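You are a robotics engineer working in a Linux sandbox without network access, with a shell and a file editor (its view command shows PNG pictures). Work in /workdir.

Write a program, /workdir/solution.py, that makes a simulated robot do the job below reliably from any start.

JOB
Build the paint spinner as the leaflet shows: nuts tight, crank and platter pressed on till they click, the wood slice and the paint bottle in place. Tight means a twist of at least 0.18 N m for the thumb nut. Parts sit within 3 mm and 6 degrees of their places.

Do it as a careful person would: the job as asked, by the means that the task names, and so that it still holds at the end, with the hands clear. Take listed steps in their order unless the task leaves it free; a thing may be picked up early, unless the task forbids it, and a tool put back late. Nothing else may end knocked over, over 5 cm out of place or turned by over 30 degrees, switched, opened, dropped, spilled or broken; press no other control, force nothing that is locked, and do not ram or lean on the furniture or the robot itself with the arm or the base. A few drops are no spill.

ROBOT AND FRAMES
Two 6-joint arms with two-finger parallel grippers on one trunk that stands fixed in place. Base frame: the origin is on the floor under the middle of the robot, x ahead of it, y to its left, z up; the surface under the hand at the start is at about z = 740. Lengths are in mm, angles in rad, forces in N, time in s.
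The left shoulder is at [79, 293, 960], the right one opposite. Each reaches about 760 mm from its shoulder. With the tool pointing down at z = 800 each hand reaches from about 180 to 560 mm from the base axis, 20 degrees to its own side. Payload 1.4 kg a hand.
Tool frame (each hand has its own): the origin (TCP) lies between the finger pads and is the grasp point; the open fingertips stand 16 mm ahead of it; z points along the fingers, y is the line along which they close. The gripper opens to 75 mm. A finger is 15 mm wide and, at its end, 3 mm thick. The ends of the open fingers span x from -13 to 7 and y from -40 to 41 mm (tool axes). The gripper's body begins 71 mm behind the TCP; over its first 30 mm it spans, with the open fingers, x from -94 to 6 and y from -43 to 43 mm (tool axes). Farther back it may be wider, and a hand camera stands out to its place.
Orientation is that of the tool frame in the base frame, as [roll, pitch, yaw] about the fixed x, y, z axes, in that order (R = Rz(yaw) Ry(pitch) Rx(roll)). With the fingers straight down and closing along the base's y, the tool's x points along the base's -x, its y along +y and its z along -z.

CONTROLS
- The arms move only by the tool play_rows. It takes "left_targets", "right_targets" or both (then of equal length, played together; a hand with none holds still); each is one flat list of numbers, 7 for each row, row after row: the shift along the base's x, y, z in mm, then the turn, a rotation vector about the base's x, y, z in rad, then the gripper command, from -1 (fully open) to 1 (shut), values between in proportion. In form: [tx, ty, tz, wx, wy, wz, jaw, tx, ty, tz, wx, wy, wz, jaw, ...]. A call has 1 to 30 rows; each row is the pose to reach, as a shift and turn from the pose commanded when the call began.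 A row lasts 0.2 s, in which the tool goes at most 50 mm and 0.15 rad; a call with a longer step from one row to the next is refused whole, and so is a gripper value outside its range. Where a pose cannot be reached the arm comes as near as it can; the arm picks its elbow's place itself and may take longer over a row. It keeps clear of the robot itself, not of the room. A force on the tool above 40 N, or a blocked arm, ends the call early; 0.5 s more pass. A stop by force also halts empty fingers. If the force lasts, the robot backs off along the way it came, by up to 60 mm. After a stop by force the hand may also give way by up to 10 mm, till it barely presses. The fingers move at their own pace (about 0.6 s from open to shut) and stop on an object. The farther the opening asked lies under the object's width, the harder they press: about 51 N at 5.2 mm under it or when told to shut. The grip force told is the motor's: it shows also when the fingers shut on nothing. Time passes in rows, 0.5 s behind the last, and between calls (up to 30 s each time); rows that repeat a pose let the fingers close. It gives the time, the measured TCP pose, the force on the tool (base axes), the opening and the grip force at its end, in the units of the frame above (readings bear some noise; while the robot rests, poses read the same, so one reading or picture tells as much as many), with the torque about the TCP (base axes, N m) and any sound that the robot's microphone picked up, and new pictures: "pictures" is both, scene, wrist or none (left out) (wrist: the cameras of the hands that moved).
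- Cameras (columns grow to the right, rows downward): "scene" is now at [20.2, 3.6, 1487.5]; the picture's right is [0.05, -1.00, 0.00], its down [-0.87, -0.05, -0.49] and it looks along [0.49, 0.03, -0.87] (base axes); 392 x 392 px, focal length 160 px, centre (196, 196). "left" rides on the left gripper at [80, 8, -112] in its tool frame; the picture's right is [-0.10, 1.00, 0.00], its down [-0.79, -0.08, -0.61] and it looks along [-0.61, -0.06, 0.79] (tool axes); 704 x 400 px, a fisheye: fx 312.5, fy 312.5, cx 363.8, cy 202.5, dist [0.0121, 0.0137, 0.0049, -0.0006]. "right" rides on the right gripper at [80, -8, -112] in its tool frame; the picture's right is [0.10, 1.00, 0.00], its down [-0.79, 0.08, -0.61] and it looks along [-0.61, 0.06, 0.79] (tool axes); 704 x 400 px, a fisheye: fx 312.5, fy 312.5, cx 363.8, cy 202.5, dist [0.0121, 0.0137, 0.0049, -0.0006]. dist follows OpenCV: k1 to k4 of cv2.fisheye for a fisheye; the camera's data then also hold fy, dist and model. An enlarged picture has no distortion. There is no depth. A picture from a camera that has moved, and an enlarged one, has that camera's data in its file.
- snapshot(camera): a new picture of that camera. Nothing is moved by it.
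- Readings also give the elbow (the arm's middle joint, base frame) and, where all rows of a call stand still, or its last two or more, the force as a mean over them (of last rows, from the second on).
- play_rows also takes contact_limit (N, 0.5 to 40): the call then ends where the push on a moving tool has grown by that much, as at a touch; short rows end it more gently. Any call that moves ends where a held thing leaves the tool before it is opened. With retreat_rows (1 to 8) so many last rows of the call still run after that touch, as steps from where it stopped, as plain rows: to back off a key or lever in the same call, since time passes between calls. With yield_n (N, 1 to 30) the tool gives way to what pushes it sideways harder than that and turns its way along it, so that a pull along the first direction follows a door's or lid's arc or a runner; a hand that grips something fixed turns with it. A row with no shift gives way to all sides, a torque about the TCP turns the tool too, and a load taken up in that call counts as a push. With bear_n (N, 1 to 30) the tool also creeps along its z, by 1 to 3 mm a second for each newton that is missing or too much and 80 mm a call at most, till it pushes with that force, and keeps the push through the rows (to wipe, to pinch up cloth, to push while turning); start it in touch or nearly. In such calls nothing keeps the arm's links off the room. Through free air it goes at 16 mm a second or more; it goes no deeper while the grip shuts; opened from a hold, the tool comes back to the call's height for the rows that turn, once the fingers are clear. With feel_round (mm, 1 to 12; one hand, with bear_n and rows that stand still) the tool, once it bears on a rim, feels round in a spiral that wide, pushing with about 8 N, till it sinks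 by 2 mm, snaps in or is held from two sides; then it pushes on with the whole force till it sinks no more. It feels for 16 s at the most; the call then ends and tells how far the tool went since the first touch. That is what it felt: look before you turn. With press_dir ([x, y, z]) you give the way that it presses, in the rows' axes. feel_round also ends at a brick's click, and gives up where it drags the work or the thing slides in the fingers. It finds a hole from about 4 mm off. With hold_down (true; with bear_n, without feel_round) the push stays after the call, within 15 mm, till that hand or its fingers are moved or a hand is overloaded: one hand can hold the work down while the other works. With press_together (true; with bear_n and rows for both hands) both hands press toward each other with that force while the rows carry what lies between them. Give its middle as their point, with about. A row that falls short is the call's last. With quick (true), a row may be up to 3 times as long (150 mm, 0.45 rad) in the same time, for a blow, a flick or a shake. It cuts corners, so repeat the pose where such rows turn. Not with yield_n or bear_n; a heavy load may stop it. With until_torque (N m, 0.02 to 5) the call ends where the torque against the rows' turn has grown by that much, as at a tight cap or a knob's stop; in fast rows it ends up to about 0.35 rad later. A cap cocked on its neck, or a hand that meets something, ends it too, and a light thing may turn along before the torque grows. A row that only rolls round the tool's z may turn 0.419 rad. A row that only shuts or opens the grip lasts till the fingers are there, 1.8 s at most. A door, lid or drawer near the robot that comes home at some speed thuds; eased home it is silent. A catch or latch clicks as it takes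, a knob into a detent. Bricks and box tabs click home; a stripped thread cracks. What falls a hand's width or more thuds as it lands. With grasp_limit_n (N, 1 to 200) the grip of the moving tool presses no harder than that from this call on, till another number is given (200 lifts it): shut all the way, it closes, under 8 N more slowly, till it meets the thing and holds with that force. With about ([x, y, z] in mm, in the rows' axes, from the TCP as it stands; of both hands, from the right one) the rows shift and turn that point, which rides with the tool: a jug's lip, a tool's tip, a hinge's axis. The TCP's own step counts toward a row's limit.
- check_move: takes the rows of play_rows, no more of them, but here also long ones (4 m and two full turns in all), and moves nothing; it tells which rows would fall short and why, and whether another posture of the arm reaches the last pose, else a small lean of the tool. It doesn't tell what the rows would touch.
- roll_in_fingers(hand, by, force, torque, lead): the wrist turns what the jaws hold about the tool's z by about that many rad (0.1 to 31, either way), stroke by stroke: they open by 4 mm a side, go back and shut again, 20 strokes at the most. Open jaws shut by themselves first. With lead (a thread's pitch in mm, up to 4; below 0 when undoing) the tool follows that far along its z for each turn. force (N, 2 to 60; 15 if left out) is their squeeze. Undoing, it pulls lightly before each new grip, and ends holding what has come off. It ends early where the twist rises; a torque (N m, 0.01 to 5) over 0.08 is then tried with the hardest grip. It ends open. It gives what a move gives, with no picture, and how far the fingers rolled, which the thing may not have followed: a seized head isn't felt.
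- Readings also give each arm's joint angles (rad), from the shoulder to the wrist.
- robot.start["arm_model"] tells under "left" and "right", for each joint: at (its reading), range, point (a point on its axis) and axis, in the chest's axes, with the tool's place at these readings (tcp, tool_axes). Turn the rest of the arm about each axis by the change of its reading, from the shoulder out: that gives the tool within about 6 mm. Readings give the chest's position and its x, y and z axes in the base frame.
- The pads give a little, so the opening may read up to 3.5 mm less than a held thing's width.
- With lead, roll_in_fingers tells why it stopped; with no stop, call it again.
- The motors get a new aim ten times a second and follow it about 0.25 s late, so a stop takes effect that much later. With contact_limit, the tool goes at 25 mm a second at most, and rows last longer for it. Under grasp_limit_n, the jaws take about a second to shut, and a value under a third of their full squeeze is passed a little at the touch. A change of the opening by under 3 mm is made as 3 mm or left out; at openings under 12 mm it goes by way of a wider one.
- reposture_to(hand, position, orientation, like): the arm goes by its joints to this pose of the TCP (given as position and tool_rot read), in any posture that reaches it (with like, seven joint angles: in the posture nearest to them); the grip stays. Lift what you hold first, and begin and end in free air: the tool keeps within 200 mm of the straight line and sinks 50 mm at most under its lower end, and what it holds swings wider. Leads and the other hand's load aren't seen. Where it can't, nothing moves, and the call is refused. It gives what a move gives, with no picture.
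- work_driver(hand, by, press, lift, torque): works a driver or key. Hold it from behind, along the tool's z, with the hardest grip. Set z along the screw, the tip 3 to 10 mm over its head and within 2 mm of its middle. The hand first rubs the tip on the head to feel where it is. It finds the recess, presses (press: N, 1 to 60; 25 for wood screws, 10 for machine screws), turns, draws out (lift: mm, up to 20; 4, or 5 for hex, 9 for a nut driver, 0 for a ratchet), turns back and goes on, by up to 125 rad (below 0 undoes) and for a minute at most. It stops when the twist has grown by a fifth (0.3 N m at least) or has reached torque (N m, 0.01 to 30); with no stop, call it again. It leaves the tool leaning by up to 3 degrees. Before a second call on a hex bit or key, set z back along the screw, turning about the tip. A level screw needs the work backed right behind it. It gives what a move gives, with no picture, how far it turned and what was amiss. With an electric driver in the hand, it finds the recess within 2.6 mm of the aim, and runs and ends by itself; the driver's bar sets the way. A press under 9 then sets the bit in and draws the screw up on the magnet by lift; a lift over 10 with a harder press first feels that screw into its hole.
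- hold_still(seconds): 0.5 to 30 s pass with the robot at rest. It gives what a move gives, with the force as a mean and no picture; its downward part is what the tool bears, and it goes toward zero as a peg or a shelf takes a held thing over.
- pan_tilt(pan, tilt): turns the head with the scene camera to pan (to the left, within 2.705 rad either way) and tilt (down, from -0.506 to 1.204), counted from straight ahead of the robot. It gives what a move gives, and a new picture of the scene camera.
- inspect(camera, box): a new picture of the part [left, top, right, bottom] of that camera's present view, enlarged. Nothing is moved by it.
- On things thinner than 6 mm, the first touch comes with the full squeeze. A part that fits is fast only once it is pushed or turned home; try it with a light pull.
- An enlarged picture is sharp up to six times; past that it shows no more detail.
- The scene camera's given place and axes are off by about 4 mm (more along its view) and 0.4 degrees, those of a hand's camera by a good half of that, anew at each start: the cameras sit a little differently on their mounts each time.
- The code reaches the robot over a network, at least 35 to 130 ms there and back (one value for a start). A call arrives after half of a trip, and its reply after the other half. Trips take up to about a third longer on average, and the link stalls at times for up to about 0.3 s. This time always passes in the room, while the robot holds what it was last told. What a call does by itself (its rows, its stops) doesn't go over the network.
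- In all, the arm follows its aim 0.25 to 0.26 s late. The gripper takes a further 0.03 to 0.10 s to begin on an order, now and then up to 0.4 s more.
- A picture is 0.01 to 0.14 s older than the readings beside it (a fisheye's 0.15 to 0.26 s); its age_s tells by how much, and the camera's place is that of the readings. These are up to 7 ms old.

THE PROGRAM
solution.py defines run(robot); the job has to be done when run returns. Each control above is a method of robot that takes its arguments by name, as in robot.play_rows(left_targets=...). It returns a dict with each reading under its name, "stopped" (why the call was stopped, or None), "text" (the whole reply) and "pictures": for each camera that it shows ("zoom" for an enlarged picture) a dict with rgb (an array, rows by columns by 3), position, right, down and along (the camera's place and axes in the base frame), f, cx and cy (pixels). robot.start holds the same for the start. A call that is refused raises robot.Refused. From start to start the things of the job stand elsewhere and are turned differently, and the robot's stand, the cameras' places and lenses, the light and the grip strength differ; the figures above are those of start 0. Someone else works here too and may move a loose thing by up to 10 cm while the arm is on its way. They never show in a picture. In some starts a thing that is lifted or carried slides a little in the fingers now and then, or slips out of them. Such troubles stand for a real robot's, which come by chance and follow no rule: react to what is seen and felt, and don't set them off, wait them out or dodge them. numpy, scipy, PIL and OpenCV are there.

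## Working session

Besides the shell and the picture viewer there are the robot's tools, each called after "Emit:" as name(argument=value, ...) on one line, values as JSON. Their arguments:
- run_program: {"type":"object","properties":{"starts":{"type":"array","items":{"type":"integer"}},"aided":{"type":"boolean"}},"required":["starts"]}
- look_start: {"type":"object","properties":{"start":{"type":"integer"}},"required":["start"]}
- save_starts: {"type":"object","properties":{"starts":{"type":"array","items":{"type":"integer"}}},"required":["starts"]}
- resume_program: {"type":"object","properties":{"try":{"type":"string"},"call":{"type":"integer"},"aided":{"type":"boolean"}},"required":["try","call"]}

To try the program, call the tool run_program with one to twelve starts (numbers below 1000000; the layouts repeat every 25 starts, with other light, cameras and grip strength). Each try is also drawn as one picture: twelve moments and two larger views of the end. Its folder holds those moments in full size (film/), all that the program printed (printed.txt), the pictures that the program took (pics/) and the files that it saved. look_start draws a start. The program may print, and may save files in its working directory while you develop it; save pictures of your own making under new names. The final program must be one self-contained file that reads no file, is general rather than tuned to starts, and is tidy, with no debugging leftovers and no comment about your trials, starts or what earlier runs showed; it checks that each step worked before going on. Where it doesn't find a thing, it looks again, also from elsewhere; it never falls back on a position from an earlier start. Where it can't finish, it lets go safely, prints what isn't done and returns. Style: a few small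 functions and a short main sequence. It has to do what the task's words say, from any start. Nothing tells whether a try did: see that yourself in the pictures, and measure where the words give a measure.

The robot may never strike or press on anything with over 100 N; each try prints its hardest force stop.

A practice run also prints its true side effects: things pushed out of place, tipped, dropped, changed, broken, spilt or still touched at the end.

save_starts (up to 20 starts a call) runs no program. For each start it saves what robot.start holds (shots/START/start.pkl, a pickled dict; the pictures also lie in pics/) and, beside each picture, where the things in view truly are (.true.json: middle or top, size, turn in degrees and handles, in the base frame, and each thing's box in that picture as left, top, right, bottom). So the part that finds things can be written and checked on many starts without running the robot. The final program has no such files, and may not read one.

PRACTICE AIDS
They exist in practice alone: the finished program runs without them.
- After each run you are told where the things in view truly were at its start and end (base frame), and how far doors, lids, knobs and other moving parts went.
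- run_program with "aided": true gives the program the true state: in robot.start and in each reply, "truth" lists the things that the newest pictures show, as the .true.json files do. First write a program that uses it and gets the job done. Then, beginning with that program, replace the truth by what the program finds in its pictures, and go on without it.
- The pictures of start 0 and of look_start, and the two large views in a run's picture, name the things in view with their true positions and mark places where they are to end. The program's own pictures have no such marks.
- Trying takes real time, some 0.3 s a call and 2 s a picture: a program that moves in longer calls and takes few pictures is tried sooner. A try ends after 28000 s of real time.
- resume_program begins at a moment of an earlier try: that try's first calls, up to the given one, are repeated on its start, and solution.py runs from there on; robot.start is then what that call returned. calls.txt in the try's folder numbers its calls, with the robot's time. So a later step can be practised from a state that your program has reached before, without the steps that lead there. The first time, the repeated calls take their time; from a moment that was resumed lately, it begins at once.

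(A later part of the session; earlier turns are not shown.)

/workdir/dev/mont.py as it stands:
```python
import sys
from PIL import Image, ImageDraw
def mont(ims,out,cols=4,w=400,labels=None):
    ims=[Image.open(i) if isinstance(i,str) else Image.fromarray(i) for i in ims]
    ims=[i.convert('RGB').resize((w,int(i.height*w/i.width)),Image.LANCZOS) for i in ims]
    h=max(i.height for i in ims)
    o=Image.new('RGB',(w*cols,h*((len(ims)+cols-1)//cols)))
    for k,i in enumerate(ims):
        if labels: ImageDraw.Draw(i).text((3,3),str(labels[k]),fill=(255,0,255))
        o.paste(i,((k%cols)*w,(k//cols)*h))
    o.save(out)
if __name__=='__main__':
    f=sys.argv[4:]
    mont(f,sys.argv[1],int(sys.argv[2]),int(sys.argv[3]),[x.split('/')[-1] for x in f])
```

```bash
cd /workdir; cat dev/src/e_arm.py dev/src/f_survey.py
```

```text
# ---------------------------------------------------------------- arms

class Failure(Exception):
    """A step did not go as planned."""


def heading_of(tool):
    return np.arctan2(-tool[0, 1], tool[1, 1])


def within_reach(side, tool, spare=0.0):
    """Whether tool poses lie inside the joints' ranges; spare (1 for a working pose) leaves room for corrections."""
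    joints, stretch = inverse_kinematics(side, tool)
    return (stretch < 508 - 6 * spare) & (joints[3] < 1.52 - 0.04 * spare)


class Arm:
    """One arm. Its readings are off by a few degrees, so every move goes through a correction learnt from pictures.
    Its joints trail their commands, so each is led by its lag in the way that it last went."""

    LAG = np.array([3, 13, 9, 5, 4, 5]) * 1e-3

    def __init__(self, rig, side):
        self.rig, self.side, self.opening = rig, side, 75.0
        self.slip, self.twist = np.zeros(3), np.zeros(3)
        self.held = self.grasp = None
        self.start_afresh()
        view = View(rig.robot.start["pictures"][side])
        fingers, _ = refine([view], FingerOutline(self.told("width")), self.aim, (3, 3, 3, 1e-5, 1e-5, 1e-5),
                            windows=(5, 3, 1.5, 1))
        self.mount = inv(fingers) @ view.frame
        self.first_view = self.masked(view)

    def start_afresh(self):
        self.aim = self.goal = self.reading()
        self.lead, self.sag = np.zeros(6), np.zeros(3)

    def start_from_here(self):
        """Let the next move begin where the hand is, not where it was sent."""
        self.goal = self.reading()

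    def told(self, name):
        return self.rig.state[f"{self.side}_{name}"]

    def reading(self):
        return pose(self.told("position"), Rotation.from_euler("xyz", self.told("tool_rot")).as_matrix())

    def joints(self, frame):
        return inverse_kinematics(self.side, frame)[0]

    def wrist_angles(self, frame, swing):
        return Rotation.from_matrix(rot(-UP * swing) @ frame[:3, :3] @ TOOL_DOWN).as_euler("YXZ")

    def corrected(self, frame, sign):
        """The true pose for a reading (sign 1), or the reading for a true pose (sign -1)."""
        swing = self.joints(frame)[0]
        wrist = Rotation.from_euler("YXZ", self.wrist_angles(frame, swing) + sign * self.twist).as_matrix()
        return pose(frame[:3, 3] + sign * self.slip, rot(UP * swing) @ wrist @ TOOL_DOWN)

    def tool(self):
        return self.corrected(self.reading(), 1)

    def learn(self, camera):
        """Take over the correction that a located picture gives."""
        true, read = camera @ inv(self.mount), self.reading()
        swing = self.joints(read)[0]
        self.slip = true[:3, 3] - read[:3, 3]
        self.twist = wrap(self.wrist_angles(true, swing) - self.wrist_angles(read, swing))

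    def line(self, start, end, step):
        """Poses along a straight line, turning the way that the wrist can."""
        swings = [self.joints(frame)[0] for frame in (start, end)]
        turn = swings[1] + wrap(heading_of(end) - swings[1]) - swings[0] - wrap(heading_of(start) - swings[0])
        shift, rest = end[:3, 3] - start[:3, 3], rotvec(rot(-UP * turn) @ end[:3, :3] @ start[:3, :3].T)
        count = int(max(np.linalg.norm(shift) / step, np.hypot(turn, np.linalg.norm(rest)) / 0.125)) + 1
        return [pose(start[:3, 3] + shift * part, rot(UP * turn * part) @ rot(rest * part) @ start[:3, :3])
                for part in np.arange(1, count + 1) / count]

    def drawn_in(self, frame):
        inward = unit((SHOULDER[self.side] - frame[:3, 3]) * [1, 1, 0])
        for _ in range(200):
            if not within_reach(self.side, frame):
                frame = shifted(frame, inward)
        return frame

    def play(self, aims, **options):
        """Play commanded poses, one a row, or more where a row would be too long."""
        rows = []
        for last, aim in zip([self.aim] + aims, aims):
            move = inv(last) @ aim
            fits = np.linalg.norm(move[:3, 3]) < 49 and np.linalg.norm(rotvec(move[:3, :3])) < 0.147
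            rows += [aim] if fits else self.line(last, aim, 45)
        jaw = float(np.clip(1 - self.opening / 37.5, -1, 1))
        for part in np.array_split(rows, (len(rows) + 20) // 21):
            targets = [[*(aim[:3, 3] - self.aim[:3, 3]), *rotvec(aim[:3, :3] @ self.aim[:3, :3].T), jaw] for aim in part]
            reply = self.rig.call("play_rows", **{f"{self.side}_targets": np.ravel(targets).tolist()}, **options)
            self.aim = part[-1]
            if reply["stopped"]:
                self.start_afresh()
                raise Failure(reply["stopped"])
        return reply

    def move(self, *targets, step=35, pause=True, **options):
        """Go through true poses of the tool."""
        aims = []
        for target in targets:
            for frame in self.line(self.goal, self.corrected(target, -1), step):
                last, self.goal = self.joints(self.goal), self.drawn_in(frame)
                joints = self.joints(self.goal)
                self.lead = np.clip(self.lead + (joints - last) / 2e-3, -1, 1)
                aims.append(shifted(forward_kinematics(self.side, joints + self.lead * self.LAG), self.sag))
            aims += aims[-1:] * pause
        return self.play(aims, **options)

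    def settle(self, target, level=1.2, height=2.0):
        """Go to a pose in free air, again and again till the hand is that near it."""
        for _ in range(4):
            self.move(target, step=5)
            miss = self.goal[:3, 3] - self.reading()[:3, 3]
            note("  settle", miss, self.sag)  # dbg
            if np.linalg.norm(miss[:2]) < level and abs(miss[2]) < height:
                break
            self.sag = np.clip(self.sag + 0.9 * miss - 0.7 * np.clip(miss, -5, 5), -30, 30)
            self.start_from_here()

    def set_jaw(self, width, **options):
        self.opening = width
        return self.play([self.aim] * 3, **options)

    def picture(self, box=None):
        """The hand camera's picture, or an enlarged part of it."""
        if box is None:
            return self.masked(View(self.rig.call("snapshot", camera=self.side)["pictures"][self.side]))
        return self.masked(View(self.rig.call("inspect", camera=self.side, box=list(map(float, box)))["pictures"]["zoom"]))

    def masked(self, view):
        """The view at the camera's true pose, with the hand itself masked out."""
        tool = self.tool()
        view.frame = tool @ self.mount
        view.call = len(LOGGED.log) - 1  # dbg
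        for sign in (1, -1):
            sections = finger_sections(self.told("width"), sign)
            for pair in zip(sections, sections[1:]):
                view.hide(apply(tool, np.vstack(pair)), int(view.focal / 130))
        view.hide(apply(tool, BODY), 6)
        return view


# ---------------------------------------------------------------- finding the parts on the table

def colour_gap(logs):
    """Brightness and two colour differences, weighted by how steady each is."""
    return np.stack([logs[..., 1] / 1.5, logs[..., 0] - logs[..., 1], logs[..., 1] - logs[..., 2]], axis=-1)


def disc(radius):
    return cv2.getStructuringElement(cv2.MORPH_ELLIPSE, (2 * radius + 1,) * 2)


class Survey:
    """What one map of the table shows."""

    COARSE = 3

    def __init__(self, table):
        self.table, self.directions = table, edge_directions(table.view, 1.0)
        self.logs = np.log(blur(table.rgb, 0.8) + 10)
        self.wood = np.median(self.logs[300:600, 400:1100], axis=(0, 1)) + 0 * self.logs
        for _ in range(2):
            small = blur(self.logs[::8, ::8].copy(), 10, self.wooden()[::8, ::8])
            self.wood = cv2.resize(small, self.logs.shape[1::-1])
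        self.top = self.table_top()
        self.unclaimed = self.top.copy()

    def wooden(self):
        light, red, yellow = np.moveaxis(colour_gap(self.logs - self.wood), -1, 0)
        return (light > -0.27) & (light < 0.2) & (np.abs(red) < 0.15) & (yellow > -0.1) & (yellow < 0.6) & self.table.seen

    def table_top(self):
        wood = cv2.morphologyEx(self.wooden().astype(np.uint8), cv2.MORPH_CLOSE, disc(4))
        _, labels, stats, _ = cv2.connectedComponentsWithStats(cv2.morphologyEx(wood, cv2.MORPH_OPEN, disc(12)))
        wood = labels == 1 + stats[1:, cv2.CC_STAT_AREA].argmax()
        rows, columns = (np.flatnonzero(count > 0.4 * count.max()) for count in (wood.sum(axis=1), wood.sum(axis=0)))
        top = np.zeros_like(wood)
        top[rows[0]:, columns[0]:columns[-1]] = True
        return top & self.table.seen

    def likeness(self, tint):
        expected = np.minimum(self.wood + tint, np.log(255))
        gap = (colour_gap(self.logs - expected) ** 2).sum(axis=2)
        return np.exp(-gap / (0.05 ** 2 + 0.2 * (colour_gap(np.array(tint)) ** 2).sum())).astype(np.float32)

    def candidates(self, kind, count):
        """Poses at which the map has a patch of the kind's colour and size."""
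        layer, step = kind.shape.layers[0], self.COARSE
        like = cv2.blur(self.likeness(kind.tint) * self.unclaimed, (step, step))[::step, ::step]
        half = int(kind.shape.radius / step) + 4
        turns = np.arange(0, 2 * np.pi, 5 * DEG) if kind.symmetry == 1 else [0.0]
        scores = []
        for turn in turns:
            inside = np.zeros((2 * half + 1,) * 2, np.float32)
            outline = (layer.loops[0] @ rot(-UP * turn)[:2, :2])[:, ::-1] / step + half
            cv2.fillPoly(inside, [np.int32(outline * 8)], 1, shift=3)
            around = cv2.dilate(inside, disc(3)) - inside
            scores.append(cv2.filter2D(like, -1, inside / inside.sum() - 0.7 * around / around.sum()))
        best, which = np.max(scores, axis=0), np.argmax(scores, axis=0)
        for _ in range(count):
            row, column = np.unravel_index(best.argmax(), best.shape)
            if best[row, column] > 0.08:
                ray = self.table.grid[row * step, column * step] - self.table.eye
                x, y, _ = self.table.eye + ray * (1 + 0.7 * layer.high / ray[2])
                yield upright(x, y, TABLE_Z, turns[which[row, column]]), best[row, column]
            cv2.circle(best, (int(column), int(row)), half - 2, 0, -1)

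    def find(self, kind, count, shape):
        """Up to count things of a kind, the clearest first."""
        if kind.symmetry == 1:
            turns = [flip + turn for flip in (0, np.pi) for turn in np.arange(-4, 5) * 2.5 / shape.radius]
        else:
            turns = turns_of(kind)
        found = []
        for frame, colour in self.candidates(kind, count and count + (3 if shape.radius > 20 else 15)):
            score, frame = search(self.table.view, shape, frame, 9, turns, directions=self.directions)
            frame, share = refine([self.table.view], shape, frame, ON_TABLE)
            if min(score, share) > 0.35:
                found.append((score + share + 0.5 * colour, frame))
        things = []
        for _, frame in sorted(found, key=lambda entry: -entry[0]):
            if len(things) < count and all(apart(frame, thing.frame) > shape.radius for thing in things):
                things.append(Thing(kind, frame, shape))
                self.unclaimed &= self.table.view.without(things, 2).free > 0
        return things

    def leaflet(self):
        """The leaflet at the back of the table as a wall, unless it stands beyond the map."""
        light, _, yellow = np.moveaxis(colour_gap(self.logs - self.wood), -1, 0)
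        paper = (light > 0.05) & (yellow < -0.17) & self.unclaimed & (cv2.erode(np.uint8(self.top), disc(15)) > 0)
        paper = cv2.morphologyEx(np.uint8(paper), cv2.MORPH_CLOSE, disc(5))
        count, labels, stats, _ = cv2.connectedComponentsWithStats(cv2.morphologyEx(paper, cv2.MORPH_OPEN, disc(2)))
        wide = [k for k in range(1, count) if stats[k, cv2.CC_STAT_WIDTH] > 140]
        if not wide:
            return []
        points = np.argwhere(np.isin(labels, wide)) + self.table.ORIGIN
        outline = cv2.convexHull(np.int32(np.vstack([points, points + (60, 0)])))[:, 0].astype(float)
        middle = outline.mean(axis=0)
        return [Thing(None, upright(*middle, TABLE_Z), Shape(Layer(0, 300, outline - middle)))]


def turns_of(kind):
    """Turns to try for a thing whose yaw matters only through its teeth."""
    return np.arange(6) / 6 * 2 * np.pi / kind.symmetry if kind.symmetry > 1 else [0.0]
```

```bash
cd /workdir; cat dev/src/g_plan.py dev/src/h_bench.py
```

```text
# ---------------------------------------------------------------- planning who grips what, and how

SIDES = tuple(SHOULDER)
TILTS = np.array([0, 10, 20, 30, 39, 47]) * DEG
FINGER_ROOM = 7.0
RELAY_COST = 4.0


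@dataclass
class Carry:
    """One arm takes a thing, with the tool at grip in the thing's frame, from one pose to another."""
    cost: float
    side: str
    grip: np.ndarray
    start: np.ndarray
    end: np.ndarray
    to_seat: bool = False


def grips_of(kind):
    """Poses of the tool in the thing's frame, and their tilts."""
    grips = []
    for turn, tilt in itertools.product(kind.grip_turns, TILTS):
        rotation = tool_rotation(turn, tilt)
        lowest = [*kind.grip_at, kind.tip_height] - rot(UP * turn)[:, 0] * (6 - 7.7 * tilt)
        grips.append(pose(lowest - rotation @ [FINGER[0, 1], 0, FINGER[0, 0]], rotation))
    return np.array(grips), np.tile(TILTS, len(kind.grip_turns))


def reach_costs(tools, rise, roll_limit=1.9):
    """For each arm, the cost of working at these tool poses and up to rise above them."""
    low = tools.reshape(-1, 4, 4)
    high = pose(UP * rise) @ low
    costs = []
    for side in SIDES:
        joints, stretch = inverse_kinematics(side, low)
        fine = within_reach(side, low, 1) & within_reach(side, high, 1) & (np.abs(joints[5]) < roll_limit)
        fine &= (joints[2] < 2.55) & (np.abs(joints[4]) < 1.0) & (joints[3] > -1.3)
        costs.append(np.where(fine, 0.25 * joints[5] ** 2 + (np.maximum(stretch - 480, 0) / 25) ** 2, np.inf))
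    return np.reshape(costs, (2, *tools.shape[:-2]))


def clearances(tools, width, things):
    """How near the hand comes to any of the things at each tool pose; the fingertips may skim a surface."""
    points = hand_points(width) @ tools[:, :3, :3].transpose(0, 2, 1) + tools[:, None, :3, 3]
    points[..., 2] = np.maximum(points[..., 2], points[..., 2].min(axis=1, keepdims=True) + 6)
    gaps = np.full(points.shape[:2], 15.0)
    for thing in things:
        if np.linalg.norm(tools[0, :2, 3] - thing.frame[:2, 3]) < thing.shape.radius + 280:
            local = apply(inv(thing.frame), points)
            near = (np.hypot(local[..., 0], local[..., 1]) < thing.shape.radius + 15) & (local[..., 2] < thing.shape.height + 15)
            gaps[near] = np.min([gaps[near]] + [layer.gap(local[near]) for layer in thing.shape.layers], axis=0)
    return gaps.min(axis=1)


class Holds:
    """The cost of each arm's each grip on a thing at one pose, and the turn of the thing that goes with it."""

    def __init__(self, kind, frame, obstacles, seat=None):
        (self.grips, tilts), frames = grips_of(kind), kind.alike(frame)
        tools = frames @ self.grips[:, None]
        threaded = seat is not None and kind is NUT
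        costs = reach_costs(tools, seat.entry + 15 if seat else 30, 0.7 if threaded else 1.9)
        costs += (tilts[:, None] / (0.01 if threaded else 0.25 if seat else 0.7)) ** 2
        usable = costs.min(axis=0) < 50
        gaps = np.zeros(usable.shape)
        if usable.any():
            gaps[usable] = clearances(tools[usable], kind.width + 2 * FINGER_ROOM, obstacles)
        costs += np.where(gaps > 2, 6 / np.maximum(gaps, 2), np.inf)
        self.costs, self.frames = costs.min(axis=2), frames[costs.argmin(axis=2)]

    def carry_to(self, other):
        costs = self.costs + other.costs
        side, grip = best = np.unravel_index(costs.argmin(), costs.shape)
        return Carry(costs[best], SIDES[side], self.grips[grip], self.frames[best], other.frames[best])


def room_at(table, top, obstacles, shape, frames):
    """How far a shape at each of these poses stays from the obstacles and the table's edge."""
    free = np.uint8(top)
    for thing in obstacles:
        cv2.fillConvexPoly(free, cv2.convexHull(np.int32(table.cell(apply(thing.frame, thing.shape.hull))[:, ::-1])), 0)
    cells = table.cell(shape.footprint() @ frames[:, :3, :3].transpose(0, 2, 1) + frames[:, None, :3, 3])
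    return cv2.distanceTransform(free, cv2.DIST_L2, 5)[cells[..., 0], cells[..., 1]].min(axis=1)


def table_poses(xs, ys, yaws):
    turns = np.array([upright(0, 0, 0, yaw) for yaw in yaws])
    return (np.array([upright(x, y, TABLE_Z) for x in xs for y in ys])[:, None] @ turns).reshape(-1, 4, 4)


def plan_relay(bench, thing, here, seated, keep_out=()):
    """Carry a thing to a free spot from where it goes on to its seat most easily."""
    kind, others = thing.kind, bench.others(thing)
    yaws = yaw_of(thing.frame) + np.arange(24 if kind.symmetry == 1 else 1) * 15 * DEG
    spots = table_poses(np.arange(200, 640, 20), np.arange(-540, 541, 30), yaws)
    room = room_at(bench.table, bench.top, others + list(keep_out), thing.shape, spots)
    spots, room = spots[room > 14], room[room > 14]
    extra = 25 / room + np.linalg.norm(spots[:, :2, 3] - thing.frame[:2, 3], axis=1) / 500
    grips, tilts = grips_of(kind)
    rough = reach_costs(kind.alike(spots)[:, None, ::3] @ grips[:, None], 30).min(axis=3) + (tilts / 0.7) ** 2
    first, second = ((rough + holds.costs[:, None]).min(axis=(0, 2)) for holds in (here, seated))
    carries = []
    for k in np.argsort(first + np.minimum(second, 3 * RELAY_COST) + extra)[:12]:
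        there = Holds(kind, spots[k], others + list(keep_out))
        carries.append(here.carry_to(there))
        carries[-1].cost += min(there.carry_to(seated).cost, 3 * RELAY_COST) + extra[k] + RELAY_COST
    return min(carries, key=lambda carry: carry.cost, default=Carry(np.inf, *[None] * 4))


def plan_carry(bench, thing, seat):
    """Straight to the seat where that is easy, else by way of the table."""
    here = Holds(thing.kind, thing.frame, bench.things)
    seated = Holds(thing.kind, bench.base.frame @ seat.frame(), bench.others(thing), seat)
    direct = here.carry_to(seated)
    direct.to_seat = True
    if direct.cost < seated.costs.min() + RELAY_COST + 3:
        return direct
    return min(direct, plan_relay(bench, thing, here, seated), key=lambda carry: carry.cost)


def sweep(start, end):
    """Poses on the way between two poses on the table."""
    turn = wrap(yaw_of(end) - yaw_of(start))
    return [upright(*(start[:3, 3] + part * (end[:3, 3] - start[:3, 3])), yaw_of(start) + part * turn)
            for part in np.linspace(0, 1, 6)]


def board_gaps(frames, thing):
    points = apply(thing.frame, thing.shape.footprint())
    return np.array([BASE.shape.layers[0].gap(apply(inv(frame), points)).min() for frame in frames])


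def in_the_way(bench, site):
    """The things that the base would come too near on its way to a site."""
    frames, found = sweep(bench.base.frame, site), []
    for thing in bench.others(bench.base):
        if min(apart(frame, thing.frame) for frame in frames) < BASE.shape.radius + thing.shape.radius + 20:
            gaps = board_gaps(frames, thing)
            if gaps[1:].min() < min(19, gaps[0] - 1):
                found.append(thing)
    return found


def strain(sites):
    """How hard the pins of a base at these poses are to reach."""
    total = 0
    for x in STUDS + AXLES:
        pins = (sites @ [x, ROW_Y, 0, 1])[:, :2]
        reach = np.min([np.linalg.norm(pins - shoulder[:2], axis=1) for shoulder in SHOULDER.values()], axis=0)
        total += (np.maximum(reach - 450, 0) / 8 if x in STUDS else np.maximum(reach - 480, 0) / 35) ** 2
    return total


def plan_site(bench):
    """Where the base is best built on: where it stands, or near by once some things are out of the way."""
    base = bench.base.frame
    sites = table_poses(base[0, 3] + np.arange(-240, 1, 10), base[1, 3] + np.arange(-160, 161, 20),
                        yaw_of(base) + np.arange(-9, 10) * 10 * DEG)
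    sites = sites[(room_at(bench.table, bench.top, [], BASE.shape, sites) > 10) & (strain(sites) < 6)]
    corners = BASE.shape.layers[0].hull[::6]
    best = strain(base[None])[0], base
    costs = [RELAY_COST + np.linalg.norm(apply(site, corners) - apply(base, corners), axis=1).max() / 80 for site in sites]
    for cost, k in sorted(zip(costs + strain(sites), range(len(sites))))[:400]:
        if cost < best[0]:
            cost += sum(RELAY_COST / 2 if thing.kind else np.inf for thing in in_the_way(bench, sites[k]))
            best = min(best, (cost, sites[k]), key=lambda entry: entry[0])
    return best[1]


# ---------------------------------------------------------------- the robot at its table

FOUND = 0.4                                   # share of a thing's edges that a picture has to show
NEAR_TABLE = (2.0, 2.0, 0.1, 1e-3, 1e-3, 0.05)
IN_HAND = (2.0, 0.3, 2.0, 0.02, 0.1, 0.02)    # between its pads a thing can slide and swing


class Bench:
    """The robot, the table and where the things on it are believed to be."""

    def __init__(self, robot):
        self.robot, self.state = robot, robot.start
        self.arms = {side: Arm(self, side) for side in SIDES}
        self.base = Thing(BASE, np.eye(4), BASE.shape)
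        self.things, self.mounted, self.parked, self.scene_error = [], [], set(), None

    def call(self, control, **arguments):
        reply = getattr(self.robot, control)(**arguments)
        if "left_position" in reply:
            self.state = reply
        return reply

    def others(self, thing):
        return [other for other in self.things if other is not thing]

    def count_in(self, thing, seat):
        """From now on the thing is a part of the base."""
        self.mounted.append(seat)
        self.things = self.others(thing)
        self.base.shape = Shape(*BASE.shape.layers, *(layer.moved(seat.frame()) for seat in self.mounted
                                                      for layer in seat.kind.shape.layers))

    def travel(self, arm, target):
        """Up, across and down, clear of all that stands near the way."""
        here, needed = arm.tool(), 0.0
        way = np.linspace(here[:2, 3], target[:2, 3], 12)
        for thing in self.others(arm.held):
            if thing.kind and np.linalg.norm(way - thing.frame[:2, 3], axis=1).min() < thing.shape.radius + 140:
                needed = max(needed, thing.shape.height)
        points = np.vstack([hand_points(75)] + ([apply(arm.grasp, arm.held.shape.hull)] if arm.held else []))
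        ends = [shifted(end, UP * max(0, TABLE_Z + needed + 22 - apply(end, points)[:, 2].min())) for end in (here, target)]
        arm.move(*ends, target)

    def park(self, arm):
        if arm.side not in self.parked:
            sign = np.sign(SHOULDER[arm.side][1])
            self.travel(arm, pose((200, 540 * sign, 960), tool_rotation(0.9 * sign, 0)))
            self.parked.add(arm.side)

    def use(self, side):
        """That arm, once the other is out of its way."""
        self.park(self.arms[SIDES[side == SIDES[0]]])
        self.parked.discard(side)
        return self.arms[side]

    def scene_pictures(self):
        """Enlarged pictures that cover the table."""
        for arm in self.arms.values():
            self.park(arm)
        whole = View(self.call("pan_tilt", pan=0.0, tilt=1.0)["pictures"]["scene"])
        (_, far), (_, near), (left, _), (right, _) = whole.project(
            [(870, 0, TABLE_Z), (190, 0, TABLE_Z), (400, 660, TABLE_Z), (400, -660, TABLE_Z)])
        return [View(self.call("inspect", camera="scene", box=[u, v, u + 76, v + 76])["pictures"]["zoom"])
                for v in np.arange(far, near - 10, 68) for u in np.linspace(max(0, left), min(392, right) - 76, 5)]

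    def map_table(self, views, kinds):
        self.table = TableMap(views)
        survey = Survey(self.table)
        bases = survey.find(BASE, 1, self.base.shape)
        if not bases:
            raise Failure("the base is not to be seen")
        self.base, self.top = bases[0], survey.top
        self.things = bases + [thing for kind in kinds for thing in survey.find(
            kind, kind.count - sum(seat.kind is kind for seat in self.mounted), kind.shape)]
        self.things += survey.leaflet()
        self.table.learn_grain(cv2.erode(np.uint8(survey.unclaimed & survey.wooden()), disc(3)) > 0)

    def survey(self):
        """Find all things anew. The first time, the scene camera's tilt and height are measured as well."""
        views = self.scene_pictures()
        if self.scene_error is None:
            self.map_table(views, ())
            starts = [arm.first_view.without(self.things, 4) for arm in self.arms.values()]
            starts = [view for view in starts if self.table.locate(view, 30) is not None]
            self.scene_error = np.r_[0, 0, 0, self.table.tilt_error(starts) if starts else (0, 0), 0]
            self.map_table([view.nudged(self.scene_error) for view in views], ())
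            frame, _ = refine([self.table.view], BASE.shape, self.base.frame, (4, 4, 6, 1e-6, 1e-6, 0.02), windows=(1.5, 1, 1, 1))
            self.scene_error[2] = TABLE_Z - frame[2, 3]
            note("scene error", len(starts), self.scene_error[2], self.scene_error[3:5] / DEG)  # dbg
        self.map_table([view.nudged(self.scene_error) for view in views], KINDS[1:])
        note("survey", len(self.things), self.base.frame[:2, 3], yaw_of(self.base.frame) / DEG)  # dbg

    def look(self, arm, *subjects):
        """The hand camera's picture, placed by the table's grain, and an enlarged one round these points."""
        self.call("hold_still", seconds=0.5)
        wide = arm.picture()
        if arm.held:
            arm.held.frame = arm.tool() @ arm.grasp
        bare = wide.without(self.things, 4)
        if any(self.table.locate(bare, reach) is not None for reach in (12, 30)):
            arm.learn(bare.frame)
            wide.frame = bare.frame
            note("  fix", wide.call, self.table.quality, arm.slip, arm.twist / DEG)  # dbg
        else: note("  NO FIX", wide.call)  # dbg
        if arm.held:
            arm.held.frame = arm.tool() @ arm.grasp
            subjects += (apply(arm.held.frame, arm.held.shape.hull),)
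        limit = np.array(wide.rgb.shape[1::-1]) - 1
        pixels = np.clip(wide.project(np.vstack(subjects)), 0, limit)
        low, high = pixels.min(axis=0), pixels.max(axis=0)
        size = np.clip((high - low).max() + 36, 120, limit[1])
        corner = np.clip((low + high - size) / 2, 0, limit - size)
        return wide, arm.picture([*corner, *(corner + size)])

    def find_again(self, arm, thing, views, reach):
        """Bring the pose of a thing on the table up to date."""
        others = [other for other in self.others(thing) if apart(other.frame, thing.frame) < 180]
        turns = np.arange(-2, 3) * 2.0 / thing.shape.radius if thing.kind.symmetry == 1 else turns_of(thing.kind)
        _, frame = search(views[0], thing.shape, thing.frame, reach, turns, others)
        frame, share = refine(views, thing.shape, frame, NEAR_TABLE, others)
        if thing.kind is not BASE:
            frame, share = refine(views[1:], thing.shape, frame, NEAR_TABLE, others, (0.8, 0.6))
        note("  see", thing.kind.name, frame[:3, 3] - thing.frame[:3, 3], wrap(yaw_of(frame) - yaw_of(thing.frame)) / DEG, share)  # dbg
        shot(views, thing.shape, frame, others, share)  # dbg
        if share < FOUND:
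            raise Failure(f"the {thing.kind.name} is not where it was")
        thing.frame = frame

    def check_grasp(self, arm, views):
        """Bring the pose of the held thing in the hand up to date."""
        view = copy.copy(views[1])
        view.frame = arm.mount
        grasp, share = refine([view], arm.held.shape, arm.grasp, IN_HAND, windows=(3, 2, 1.2, 0.8, 0.6))
        note("  grasp", grasp[:3, 3] - arm.grasp[:3, 3], rotvec(grasp[:3, :3] @ arm.grasp[:3, :3].T) / DEG, share, arm.told("width"))  # dbg
        shot(views, arm.held.shape, arm.tool() @ grasp, (), share)  # dbg
        if share < FOUND:
            raise Failure(f"the {arm.held.kind.name} is not in the hand as it was")
        arm.grasp, arm.held.frame = grasp, arm.tool() @ grasp
```

```bash
cd /workdir; cat dev/src/i_hand.py dev/devlog.py dev/build.sh dev/ed.py dev/shots.py dev/rp.py
```

```text
# ---------------------------------------------------------------- handling

def outline(thing):
    return apply(thing.frame, thing.shape.hull)


def raised(frame, height):
    return shifted(frame, UP * height)


def pick(bench, arm, thing, carry):
    kind, thing.frame = thing.kind, carry.start
    arm.opening = min(75, kind.width + 2 * FINGER_ROOM)
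    clear = max(30, thing.shape.height - kind.tip_height + 20)
    bench.travel(arm, raised(thing.frame @ carry.grip, clear))
    bench.find_again(arm, thing, bench.look(arm, outline(thing)), 14)
    arm.settle(raised(thing.frame @ carry.grip, clear - 8), 3, 6)
    arm.move(raised(thing.frame @ carry.grip, 10), step=8)
    bench.find_again(arm, thing, bench.look(arm, outline(thing)), 4)
    arm.settle(raised(thing.frame @ carry.grip, -1), 2.2, 2)
    arm.set_jaw(0, grasp_limit_n=20 if kind is BOTTLE else 200)
    note(" width", arm.told("width"), arm.told("gripper_force"), arm.told("contact_force"))  # dbg
    if not kind.width - 4 < arm.told("width") < kind.width + 3 or arm.told("width") < 0.7:
        raise Failure(f"the fingers missed the {kind.name}")
    bench.find_again(arm, thing, bench.look(arm, outline(thing)), 6)
    arm.held, arm.grasp = thing, inv(arm.tool()) @ thing.frame
    note(" picked", (arm.grasp @ carry.grip)[:3, 3], rotvec((arm.grasp @ carry.grip)[:3, :3]) / DEG)  # dbg


def let_go(arm, rise):
    """Open the fingers and draw them up, clear of the thing."""
    thing, arm.held = arm.held, None
    thing.frame = arm.tool() @ arm.grasp
    arm.start_from_here()
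    arm.set_jaw(min(75, thing.kind.width + 2 * FINGER_ROOM))
    arm.move(raised(arm.tool(), rise), step=10)


def put_down(bench, arm, frame):
    thing, unloaded = arm.held, arm.sag
    if thing.kind is BASE:
        arm.settle(raised(arm.tool(), 16), 6, 4)
        arm.move(raised(frame, 16) @ inv(arm.grasp), step=15)
        bench.look(arm)
    else:
        bench.travel(arm, raised(frame, 25) @ inv(arm.grasp))
        bench.check_grasp(arm, bench.look(arm))
    arm.settle(raised(frame, 14) @ inv(arm.grasp), 3, 5)
    arm.sag = unloaded
    arm.move(raised(frame, -6) @ inv(arm.grasp), step=3)
    let_go(arm, max(30, thing.shape.height - thing.kind.tip_height + 15))
    thing.frame = upright(*thing.frame[:2, 3], TABLE_Z, yaw_of(thing.frame))
    bench.find_again(arm, thing, bench.look(arm, outline(thing)), 10)


def meshing_yaw(bench, arm, seat, views):
    """The nearest turn of the held gear at which its teeth fall between those of the gear before it."""
    before = bench.mounted[-1]
    frame, _ = locate_on_seat(bench, before, views, [arm.held])
    before.yaw = yaw_of(frame)
    teeth = seat.kind.symmetry
    return seat.yaw + wrap((np.pi - before.kind.symmetry * before.yaw) / teeth - seat.yaw, 2 * np.pi / teeth)


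def locate_on_seat(bench, seat, views, others=()):
    """The pose, on the base, of a part that should be on its seat."""
    shape, others = seat.kind.shape, [Thing(BASE, bench.base.frame, BASE.shape), *others]
    frame = bench.base.frame @ seat.frame()
    _, frame = search(views[1], shape, frame, 0, turns_of(seat.kind), others)
    frame, share = refine(views[1:], shape, frame, (0.2, 0.2, 3, 0.02, 0.02, 0.05), others)
    shot(views, shape, frame, others, share)  # dbg
    return inv(bench.base.frame) @ frame, share


def hover(bench, arm, seat):
    """Bring the held part right over its seat, just clear of the pin. Returns the seat's pose."""
    height = seat.entry + 22
    bench.travel(arm, raised(bench.base.frame @ seat.frame(), height) @ inv(arm.grasp))
    for reach in (14, 3, 3, 3):
        views = bench.look(arm, apply(bench.base.frame @ seat.frame(), [[0, 0, 0]]))
        bench.check_grasp(arm, views)
        bench.find_again(arm, bench.base, views, reach)
        if seat.kind in GEARS[1:]:
            seat.yaw = meshing_yaw(bench, arm, seat, views)
        target = bench.base.frame @ seat.frame()
        miss = inv(target) @ arm.held.frame
        note(" hover", miss[:3, 3] - UP * seat.entry, rotvec(miss[:3, :3]) / DEG)  # dbg
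        if reach == 3 and np.linalg.norm(miss[:2, 3]) < 1.5 and lean_of(miss) < 1.2 * DEG:
            break
        arm.settle(raised(target, seat.entry + 7) @ inv(arm.grasp), 1.2, 4)
    return target


def sink(arm, target, slack=1.5):
    """Lower the held part onto a pose under light pressure, circling where it catches. Returns what height is left."""
    def height():
        return (arm.tool() @ arm.grasp)[2, 3] - target[2, 3]

    def at(depth, x=0.0, y=0.0):
        return shifted(target, (x, y, depth)) @ inv(arm.grasp)

    while height() > slack:
        before = height()
        arm.move(at(max(before - 13, -8)), step=3)
        note("  sink", height(), (arm.tool() @ arm.grasp)[:2, 3] - target[:2, 3], arm.told("contact_force"))  # dbg
        if height() > max(slack, before - 2):
            turns = np.arange(1, 25) * np.pi / 4
            arm.move(*(at(before - 10, *(0.8 + 0.13 * turn) * np.array([np.cos(turn), np.sin(turn)])) for turn in turns),
                     at(before - 10), pause=False)
            note("  circled", height(), (arm.tool() @ arm.grasp)[:2, 3] - target[:2, 3], arm.told("contact_force"))  # dbg
            if height() > before - 2:
                break
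    return height()


def press_home(arm, target):
    for depth in range(15, 100, 12):
        reply = arm.move(raised(target, -depth) @ inv(arm.grasp), step=6)
        note("  press", (arm.tool() @ arm.grasp)[:3, 3] - target[:3, 3], arm.told("contact_force"), reply["text"][-60:] if "click" not in reply["text"] else "CLICK " + reply["text"])  # dbg
        if "click" in reply["text"] or arm.told("contact_force")[2] > 32:
            return "click" in reply["text"]


def mount(bench, arm, seat):
    thing = arm.held
    for _ in range(4):
        target = hover(bench, arm, seat)
        if seat.kind is NUT:
            done = screw_on(bench, arm, target)
        else:
            done = sink(arm, target) < 2.5
            if seat.kind in (CRANK, PLATTER):
                done = press_home(arm, target)
        if done:
            break
        arm.start_from_here()
        arm.move(raised(arm.tool(), 15), step=5)
    else:
        raise Failure(f"the {seat.kind.name} does not go onto its seat")
    let_go(arm, max(25, thing.shape.height - thing.kind.tip_height + 8))
    views = bench.look(arm, outline(thing))
    bench.find_again(arm, bench.base, views, 8)
    frame, share = locate_on_seat(bench, seat, views)
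    note(" SEATED", frame[:3, 3] - seat.frame()[:3, 3], lean_of(frame) / DEG, wrap(yaw_of(frame) - seat.yaw) / DEG, share)  # dbg
    seat.yaw = yaw_of(frame)
    bench.count_in(thing, seat)


def screw_on(bench, arm, target):
    sink(arm, raised(target, 10))
    bench.check_grasp(arm, bench.look(arm))
    note("  nut at", (arm.tool() @ arm.grasp)[:3, 3] - target[:3, 3])
    for k in range(3):
        reply = bench.call("roll_in_fingers", hand=arm.side, by=12.0, force=15, torque=0.25, lead=1.0)
        note("  rolled", (arm.tool() @ arm.grasp)[:3, 3] - target[:3, 3], reply["stopped"], reply["text"])
        bench.look(arm)
    raise SystemError("nuts to come")


def carry_out(bench, thing, carry, seat=None):
    if not np.isfinite(carry.cost):
        raise Failure(f"no arm can take the {thing.kind.name} there")
    note("CARRY", thing.kind.name, carry.side, np.arccos(-carry.grip[2, 2]) / DEG, carry.to_seat, carry.start[:2, 3], carry.end[:2, 3], carry.cost)  # dbg
    arm = bench.use(carry.side)
    pick(bench, arm, thing, carry)
    if carry.to_seat:
        seat.yaw = yaw_of(inv(bench.base.frame) @ carry.end)
        mount(bench, arm, seat)
    else:
        put_down(bench, arm, carry.end)


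def place_base(bench, steps):
    site = plan_site(bench)
    if site is bench.base.frame:
        return
    keep_out = [Thing(None, frame, BASE.shape) for frame in sweep(bench.base.frame, site)]
    for thing in in_the_way(bench, site):
        seat = next(seat for seat in steps if seat.kind is thing.kind)
        holds = Holds(thing.kind, thing.frame, bench.things), Holds(thing.kind, site @ seat.frame(), [], seat)
        carry_out(bench, thing, plan_relay(bench, thing, *holds, keep_out))
    here, there = Holds(BASE, bench.base.frame, bench.things), Holds(BASE, site, bench.others(bench.base))
    carry_out(bench, bench.base, here.carry_to(there))
    bench.survey()


def fit_part(bench, seat):
    for _ in range(4):
        plans = [(plan_carry(bench, thing, seat), thing) for thing in bench.things if thing.kind is seat.kind]
        if not plans:
            raise Failure(f"no {seat.kind.name} is to be seen")
        carry, thing = min(plans, key=lambda plan: plan[0].cost)
        carry_out(bench, thing, carry, seat)
        if carry.to_seat:
            return
    raise Failure(f"the {seat.kind.name} does not come within reach of its seat")


def run(robot):
    bench, steps = Bench(robot), leaflet_steps()
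    bench.survey()
    place_base(bench, steps)
    for seat in steps:
        checkpoint(bench, steps)  # dbg
        fit_part(bench, seat)


# ==== development only
import pickle as _pickle, time as _time, traceback as _tb, os as _os
np.set_printoptions(precision=1, suppress=True, linewidth=170)
NOTES, SHOTS = [], []


def note(*a):
    line = " ".join("%.2f" % x if isinstance(x, float) else str(x) for x in a).replace("np.int64", "")
    open("notes.txt", "a").write("%4d %s\n" % (len(LOGGED.log) - 1, line))


def shot(views, shape, frame, others, share):
    out = []
    for v in views:
        p, _ = shape.edges(frame, v, others, 1.0)
        out.append((v.call, v.frame, np.float32(v.project(apply(frame, p)))))
    SHOTS.append((out, frame, share))


def checkpoint(bench, steps):
    n = len(LOGGED.log) - 1
    arms = {s: {k: v for k, v in vars(a).items() if k not in ("rig", "first_view")} for s, a in bench.arms.items()}
    NOTES.append((n, dict(arms=arms, parked=set(bench.parked), scene_error=bench.scene_error, yaws=[s.yaw for s in steps],
                          done=len(bench.mounted), things=[(t.kind.name, t.frame) for t in bench.things if t.kind])))
    note("CHECKPOINT", len(bench.mounted))


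class _Logged:
    def __init__(self, robot):
        self._robot, self.start, self.Refused = robot, robot.start, robot.Refused
        self.log = [("start", {}, self._strip(robot.start), 0)]

    def _strip(self, r):
        r = dict(r)
        r["pictures"] = {k: {a: b for a, b in p.items() if a != "rgb"} for k, p in r.get("pictures", {}).items()}
        return r

    def __getattr__(self, name):
        def call(**k):
            try:
                r = getattr(self._robot, name)(**k)
            except self.Refused as e:
                self.log.append((name, k, {"refused": str(e)}, _time.time()))
                raise
            self.log.append((name, k, self._strip(r), _time.time()))
            odd = [l for l in r["text"].split("\n") if not l.startswith(("time_s", "left", "right", "chest", "head", "taken", "truth")) and name not in ("inspect", "snapshot", "pan_tilt")]
            if odd: note("  TEXT", " | ".join(odd)[:400])
            return r
        return call


_run = run


def run(robot):
    global LOGGED
    LOGGED = _Logged(robot)
    t = _time.time()
    try:
        _run(LOGGED)
    except Exception:
        print(_tb.format_exc()[-700:]); note(_tb.format_exc())
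    finally:
        _pickle.dump((LOGGED.log, NOTES), open("log.pkl", "wb"))
        _pickle.dump(SHOTS, open("shots.pkl", "wb"))
        print("real time %.0f, cpu %.0f" % (_time.time() - t, _time.process_time()), _os.path.exists("/workdir/dev/lib.py"))
#!/bin/sh
cd /workdir; cat dev/src/*.py "$@" dev/devlog.py > solution.py; python3 -c "import solution"; python3 -m pyflakes solution.py 2>/dev/null | head
import glob
def rep(old,new,count=1):
    hits=[f for f in sorted(glob.glob('/workdir/dev/src/*.py')) if old in open(f).read()]
    assert len(hits)==1,(old[:60],hits)
    s=open(hits[0]).read(); assert count==0 or s.count(old)==count,(old[:60],s.count(old))
    open(hits[0],'w').write(s.replace(old,new))
def redef(start,end,new):
    hits=[f for f in sorted(glob.glob('/workdir/dev/src/*.py')) if start in open(f).read()]
    assert len(hits)==1,(start,hits)
    s=open(hits[0]).read(); a=s.index(start); b=s.index(end,a+1) if end else len(s)
    open(hits[0],'w').write(s[:a]+new+s[b:])
exec(open('dev/lib.py').read())
# shots.py run first_call last_call [w|z] : overlays of fits
run=sys.argv[1]; F=Fake(run); S=pickle.load(open(run+'/shots.pkl','rb')); ims={}
calls=[(int(a.split('-')[0]),int(a.split('-')[-1])) for a in sys.argv[2].split(',')]; mode=sys.argv[3] if len(sys.argv)>3 else 'z'
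for out,frame,share in S:
    for k,(call,fr,px) in enumerate(out):
        if any(a<=call<=b for a,b in calls) and 'wz'[k] in mode:
            if call not in ims: ims[call]=[F.pic(call)['rgb'].copy(),[]]
            im,l=ims[call]; col=[(255,0,255),(0,255,255),(255,255,0),(0,255,0)][len(l)%4]; l.append('%.2f'%share)
            if 'n' not in mode:
                for u in px[::(1 if k else 2)]: cv2.circle(im,tuple(np.int32(u*8)),(10 if k else 5),col,-1,cv2.LINE_AA,3)
n=len(ims); cols=min(n,int(sys.argv[4]) if len(sys.argv)>4 else 4)
mont([v[0] for v in ims.values()],'/tmp/o.png',cols,min(704,1400//cols),[f'{c} {" ".join(v[1])}' for c,v in ims.items()])
exec(open('dev/lib.py').read())
# replays a run with the present code; hooks can be added
def note(*a):
    if VERBOSE[0]<=F.i<=VERBOSE[1]: print(F.i," ".join("%.2f" % x if isinstance(x, float) else str(x) for x in a).replace("np.int64", ""))
VERBOSE=[0,0]
def rebuild(r,upto):
    """a Bench as it was just before call upto (map from the last survey, the rest from the log)"""
    global F
    F=Fake(r); B=Bench(F); runs=[]
    for i,e in enumerate(F.log[:upto]):
        if e[0]=='pan_tilt': runs.append([])
        if e[0]=='inspect' and e[1]['camera']=='scene': runs[-1].append(i)
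    for k in sorted({0,len(runs)-1}):
        B.scene_pictures=lambda: [View(F.pic(i)) for i in runs[k]]; B.survey()
    return B
def goto(B,i):
    B.state=[e[2] for e in F.log[:i] if 'left_position' in e[2]][-1]; F.i=i-1
```

```bash
cd /workdir; git add -A dev >/dev/null 2>&1; git commit -qm wip; tail -32 runs/013_start1/notes.txt | cut -c1-200; echo; tail -42 runs/013_start5/notes.txt | cut -c1-200; python3 dev/shots.py runs/013_start1 291-304 wz 4; cat dev/lib.py
```

```text
 285   sink 11.99 [0.5 0.6] [0.5, 0.5, 0.5]
 286   sink -0.01 [0.1 0.5] [-0.8, 0.6, 2.2]
 290   fix 290 ((276), 288) [-5.9 -2.2  2.7] [-4.2  0.1  1.8]
 291   see base [ 0.  -0.1 -0.1] 0.05 0.72
 291  SEATED [-0.2  0.2 -0.2] 0.20 1.02 0.89
 291 CHECKPOINT 7
 291 CARRY sleeve left 30.00 True [618.6  76.8] [468.1 -82.2] 6.85
 295   fix 295 ((288), 299) [-13.5  -3.6   6.6] [-3.8 -0.1  1.8]
 296   see sleeve [0.1 0.2 0. ] -1.77 0.76
 297   settle [-4.   0.5 -7.4] [ 2.2 -0.5  2.3]
 298   settle [ 0.1 -0.9  5. ] [ 1.4 -0.4 -0.9]
 301   fix 301 ((190), 191) [-14.9  -3.2   7.4] [-3.9 -0.2  1.8]
 302   see sleeve [-0.1 -0.1  0.1] -1.71 0.69
 303   settle [-1.  -0.5  1.9] [ 1.4 -0.4 -0.9]
 304  width 0.00 46.30 [0.0, 0.0, 1.7]
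 304 Traceback (most recent call last):
  File "solution.py", line 1464, in run
    _run(LOGGED)
    ~~~~^^^^^^^^
  File "solution.py", line 1402, in run
    fit_part(bench, seat)
    ~~~~~~~~^^^^^^^^^^^^^
  File "solution.py", line 1390, in fit_part
    carry_out(bench, thing, carry, seat)
    ~~~~~~~~~^^^^^^^^^^^^^^^^^^^^^^^^^^^
  File "solution.py", line 1362, in carry_out
    pick(bench, arm, thing, carry)
    ~~~~^^^^^^^^^^^^^^^^^^^^^^^^^^
  File "solution.py", line 1221, in pick
    raise Failure(f"the fingers missed the {kind.name}")
<run_path>.Failure: the fingers missed the sleeve


 284   see base [ 0. -0.  0.] -0.04 0.71
 284  hover [-4.5 -3.5  9. ] [0.1 0.1 0.1]
 285   settle [-1.   0.5 -0.4] [ 1.2  1.1 -0. ]
 286   sink 18.82 [-1.4  1.3] [-1.3, 2.4, 3.1]
 287   sink 18.42 [-1.4  1.6] [-0.6, 0.2, 5.4]
 289   circled 9.12 [ 0.1 -0.3] [0.1, -0.6, 0.1]
 290   sink -1.28 [ 0.7 -0.5] [-0.8, 0.7, 1.9]
 294   fix 294 ((310), 355) [-4.3 -1.6 -1.8] [-2.7  0.4  1.5]
 295   see base [-0.  -0.1  0. ] 0.01 0.74
 295  SEATED [ 0.5  0.1 -0.8] 0.06 -0.44 0.75
 295 CHECKPOINT 6
 295 CARRY sleeve left 0.00 True [207.6 309.7] [442.7 181.1] 2.22
 298   fix 298 ((357), 363) [-2.2  1.8  0. ] [-3.5 -0.2  1.2]
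 299   see sleeve [-0.  0.  0.] -0.65 0.87
 300   settle [-16.9  11.5 -54.9] [ 1.2  1.1 -0. ]
 301   settle [-18.7  10.2 -60.7] [-10.4   7.9 -30. ]
 302   settle [-11.4   9.9 -90.6] [-23.7  13.5 -30. ]
 303   settle [ -6.3   4.9 -98.2] [-30.   18.9 -30. ]
 306   fix 306 ((300), 321) [-2.8  1.7  0.9] [-3.5 -0.2  1.2]
 307   see sleeve [0.2 0.  0.1] -0.54 0.87
 308   settle [  -5.9    3.5 -111. ] [-30.   19.9 -30. ]
 310   settle [  -5.6    3.1 -111.4] [-30.   20.6 -30. ]
 312   settle [  -5.5    3.1 -110.5] [-30.   21.2 -30. ]
 314   settle [  -4.4    1.7 -110.6] [-30.   21.8 -30. ]
 315  width 0.00 44.90 [-0.4, -0.2, 0.3]
 315 Traceback (most recent call last):
  File "solution.py", line 1464, in run
    _run(LOGGED)
    ~~~~^^^^^^^^
  File "solution.py", line 1402, in run
    fit_part(bench, seat)
    ~~~~~~~~^^^^^^^^^^^^^
  File "solution.py", line 1390, in fit_part
    carry_out(bench, thing, carry, seat)
    ~~~~~~~~~^^^^^^^^^^^^^^^^^^^^^^^^^^^
  File "solution.py", line 1362, in carry_out
    pick(bench, arm, thing, carry)
    ~~~~^^^^^^^^^^^^^^^^^^^^^^^^^^
  File "solution.py", line 1221, in pick
    raise Failure(f"the fingers missed the {kind.name}")
<run_path>.Failure: the fingers missed the sleeve

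import sys,pickle,glob,time
sys.path.insert(0,'/workdir/dev')
for _f in sorted(glob.glob('/workdir/dev/src/*.py')): exec(compile(open(_f).read(),_f,'exec'))
from mont import mont
from replay import Fake
np.set_printoptions(precision=2,suppress=True,linewidth=170)
def grid_pic(view,T,ua,va,ur,vr,s=4,w=0,step=10):
    """rectify on the plane of frame T spanned by axes ua (right), va (down)"""
    U,V=np.meshgrid(np.arange(ur[0],ur[1],np.sign(ur[1]-ur[0])/s),np.arange(vr[0],vr[1],np.sign(vr[1]-vr[0])/s))
    P=np.full(U.shape+(3,),float(w)); P[...,ua]=U; P[...,va]=V
    im=view.sample(view.rgb,view.project(apply(T,P))).copy()
    for k in range(int(min(ur))//step*step,int(max(ur))+1,step):
        c=int(abs(k-ur[0])*s); im[:,c:c+1]=im[:,c:c+1]*.6+(np.array([100,0,0]) if k==0 else np.array([0,100,100])); cv2.putText(im,str(k),(c+1,10),0,.3,(255,255,0))
    for k in range(int(min(vr))//step*step,int(max(vr))+1,step):
        c=int(abs(k-vr[0])*s); im[c:c+1]=im[c:c+1]*.6+(np.array([100,0,0]) if k==0 else np.array([0,100,100])); cv2.putText(im,str(k),(1,c+10),0,.3,(255,255,0))
    return im
def draw(view,shape,frame,im=None,col=(255,0,255),others=(),k=1,spacing=1.0):
    if im is None: im=cv2.resize(view.rgb,None,fx=k,fy=k,interpolation=cv2.INTER_CUBIC)
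    p,t=shape.edges(frame,view,others,spacing)
    if len(p):
        for u in (view.project(apply(frame,p))+.5)*k-.5: cv2.circle(im,tuple(np.int32(u*8)),8,col,-1,cv2.LINE_AA,3)
    return im
def save(im,f='/tmp/o.png'): cv2.imwrite(f,np.clip(im,0,255).astype(np.uint8)[...,::-1])
def tiles_of(F):
    out=[]
    for i,e in enumerate(F.log):
        if e[0]=='inspect' and e[1]['camera']=='scene': out.append(View(F.pic(i)))
        elif out: break
    return out
def note(*a): pass
class LOGGED: log=[0]
def shot(*a): pass
def checkpoint(*a): passbash: git: command not found
```

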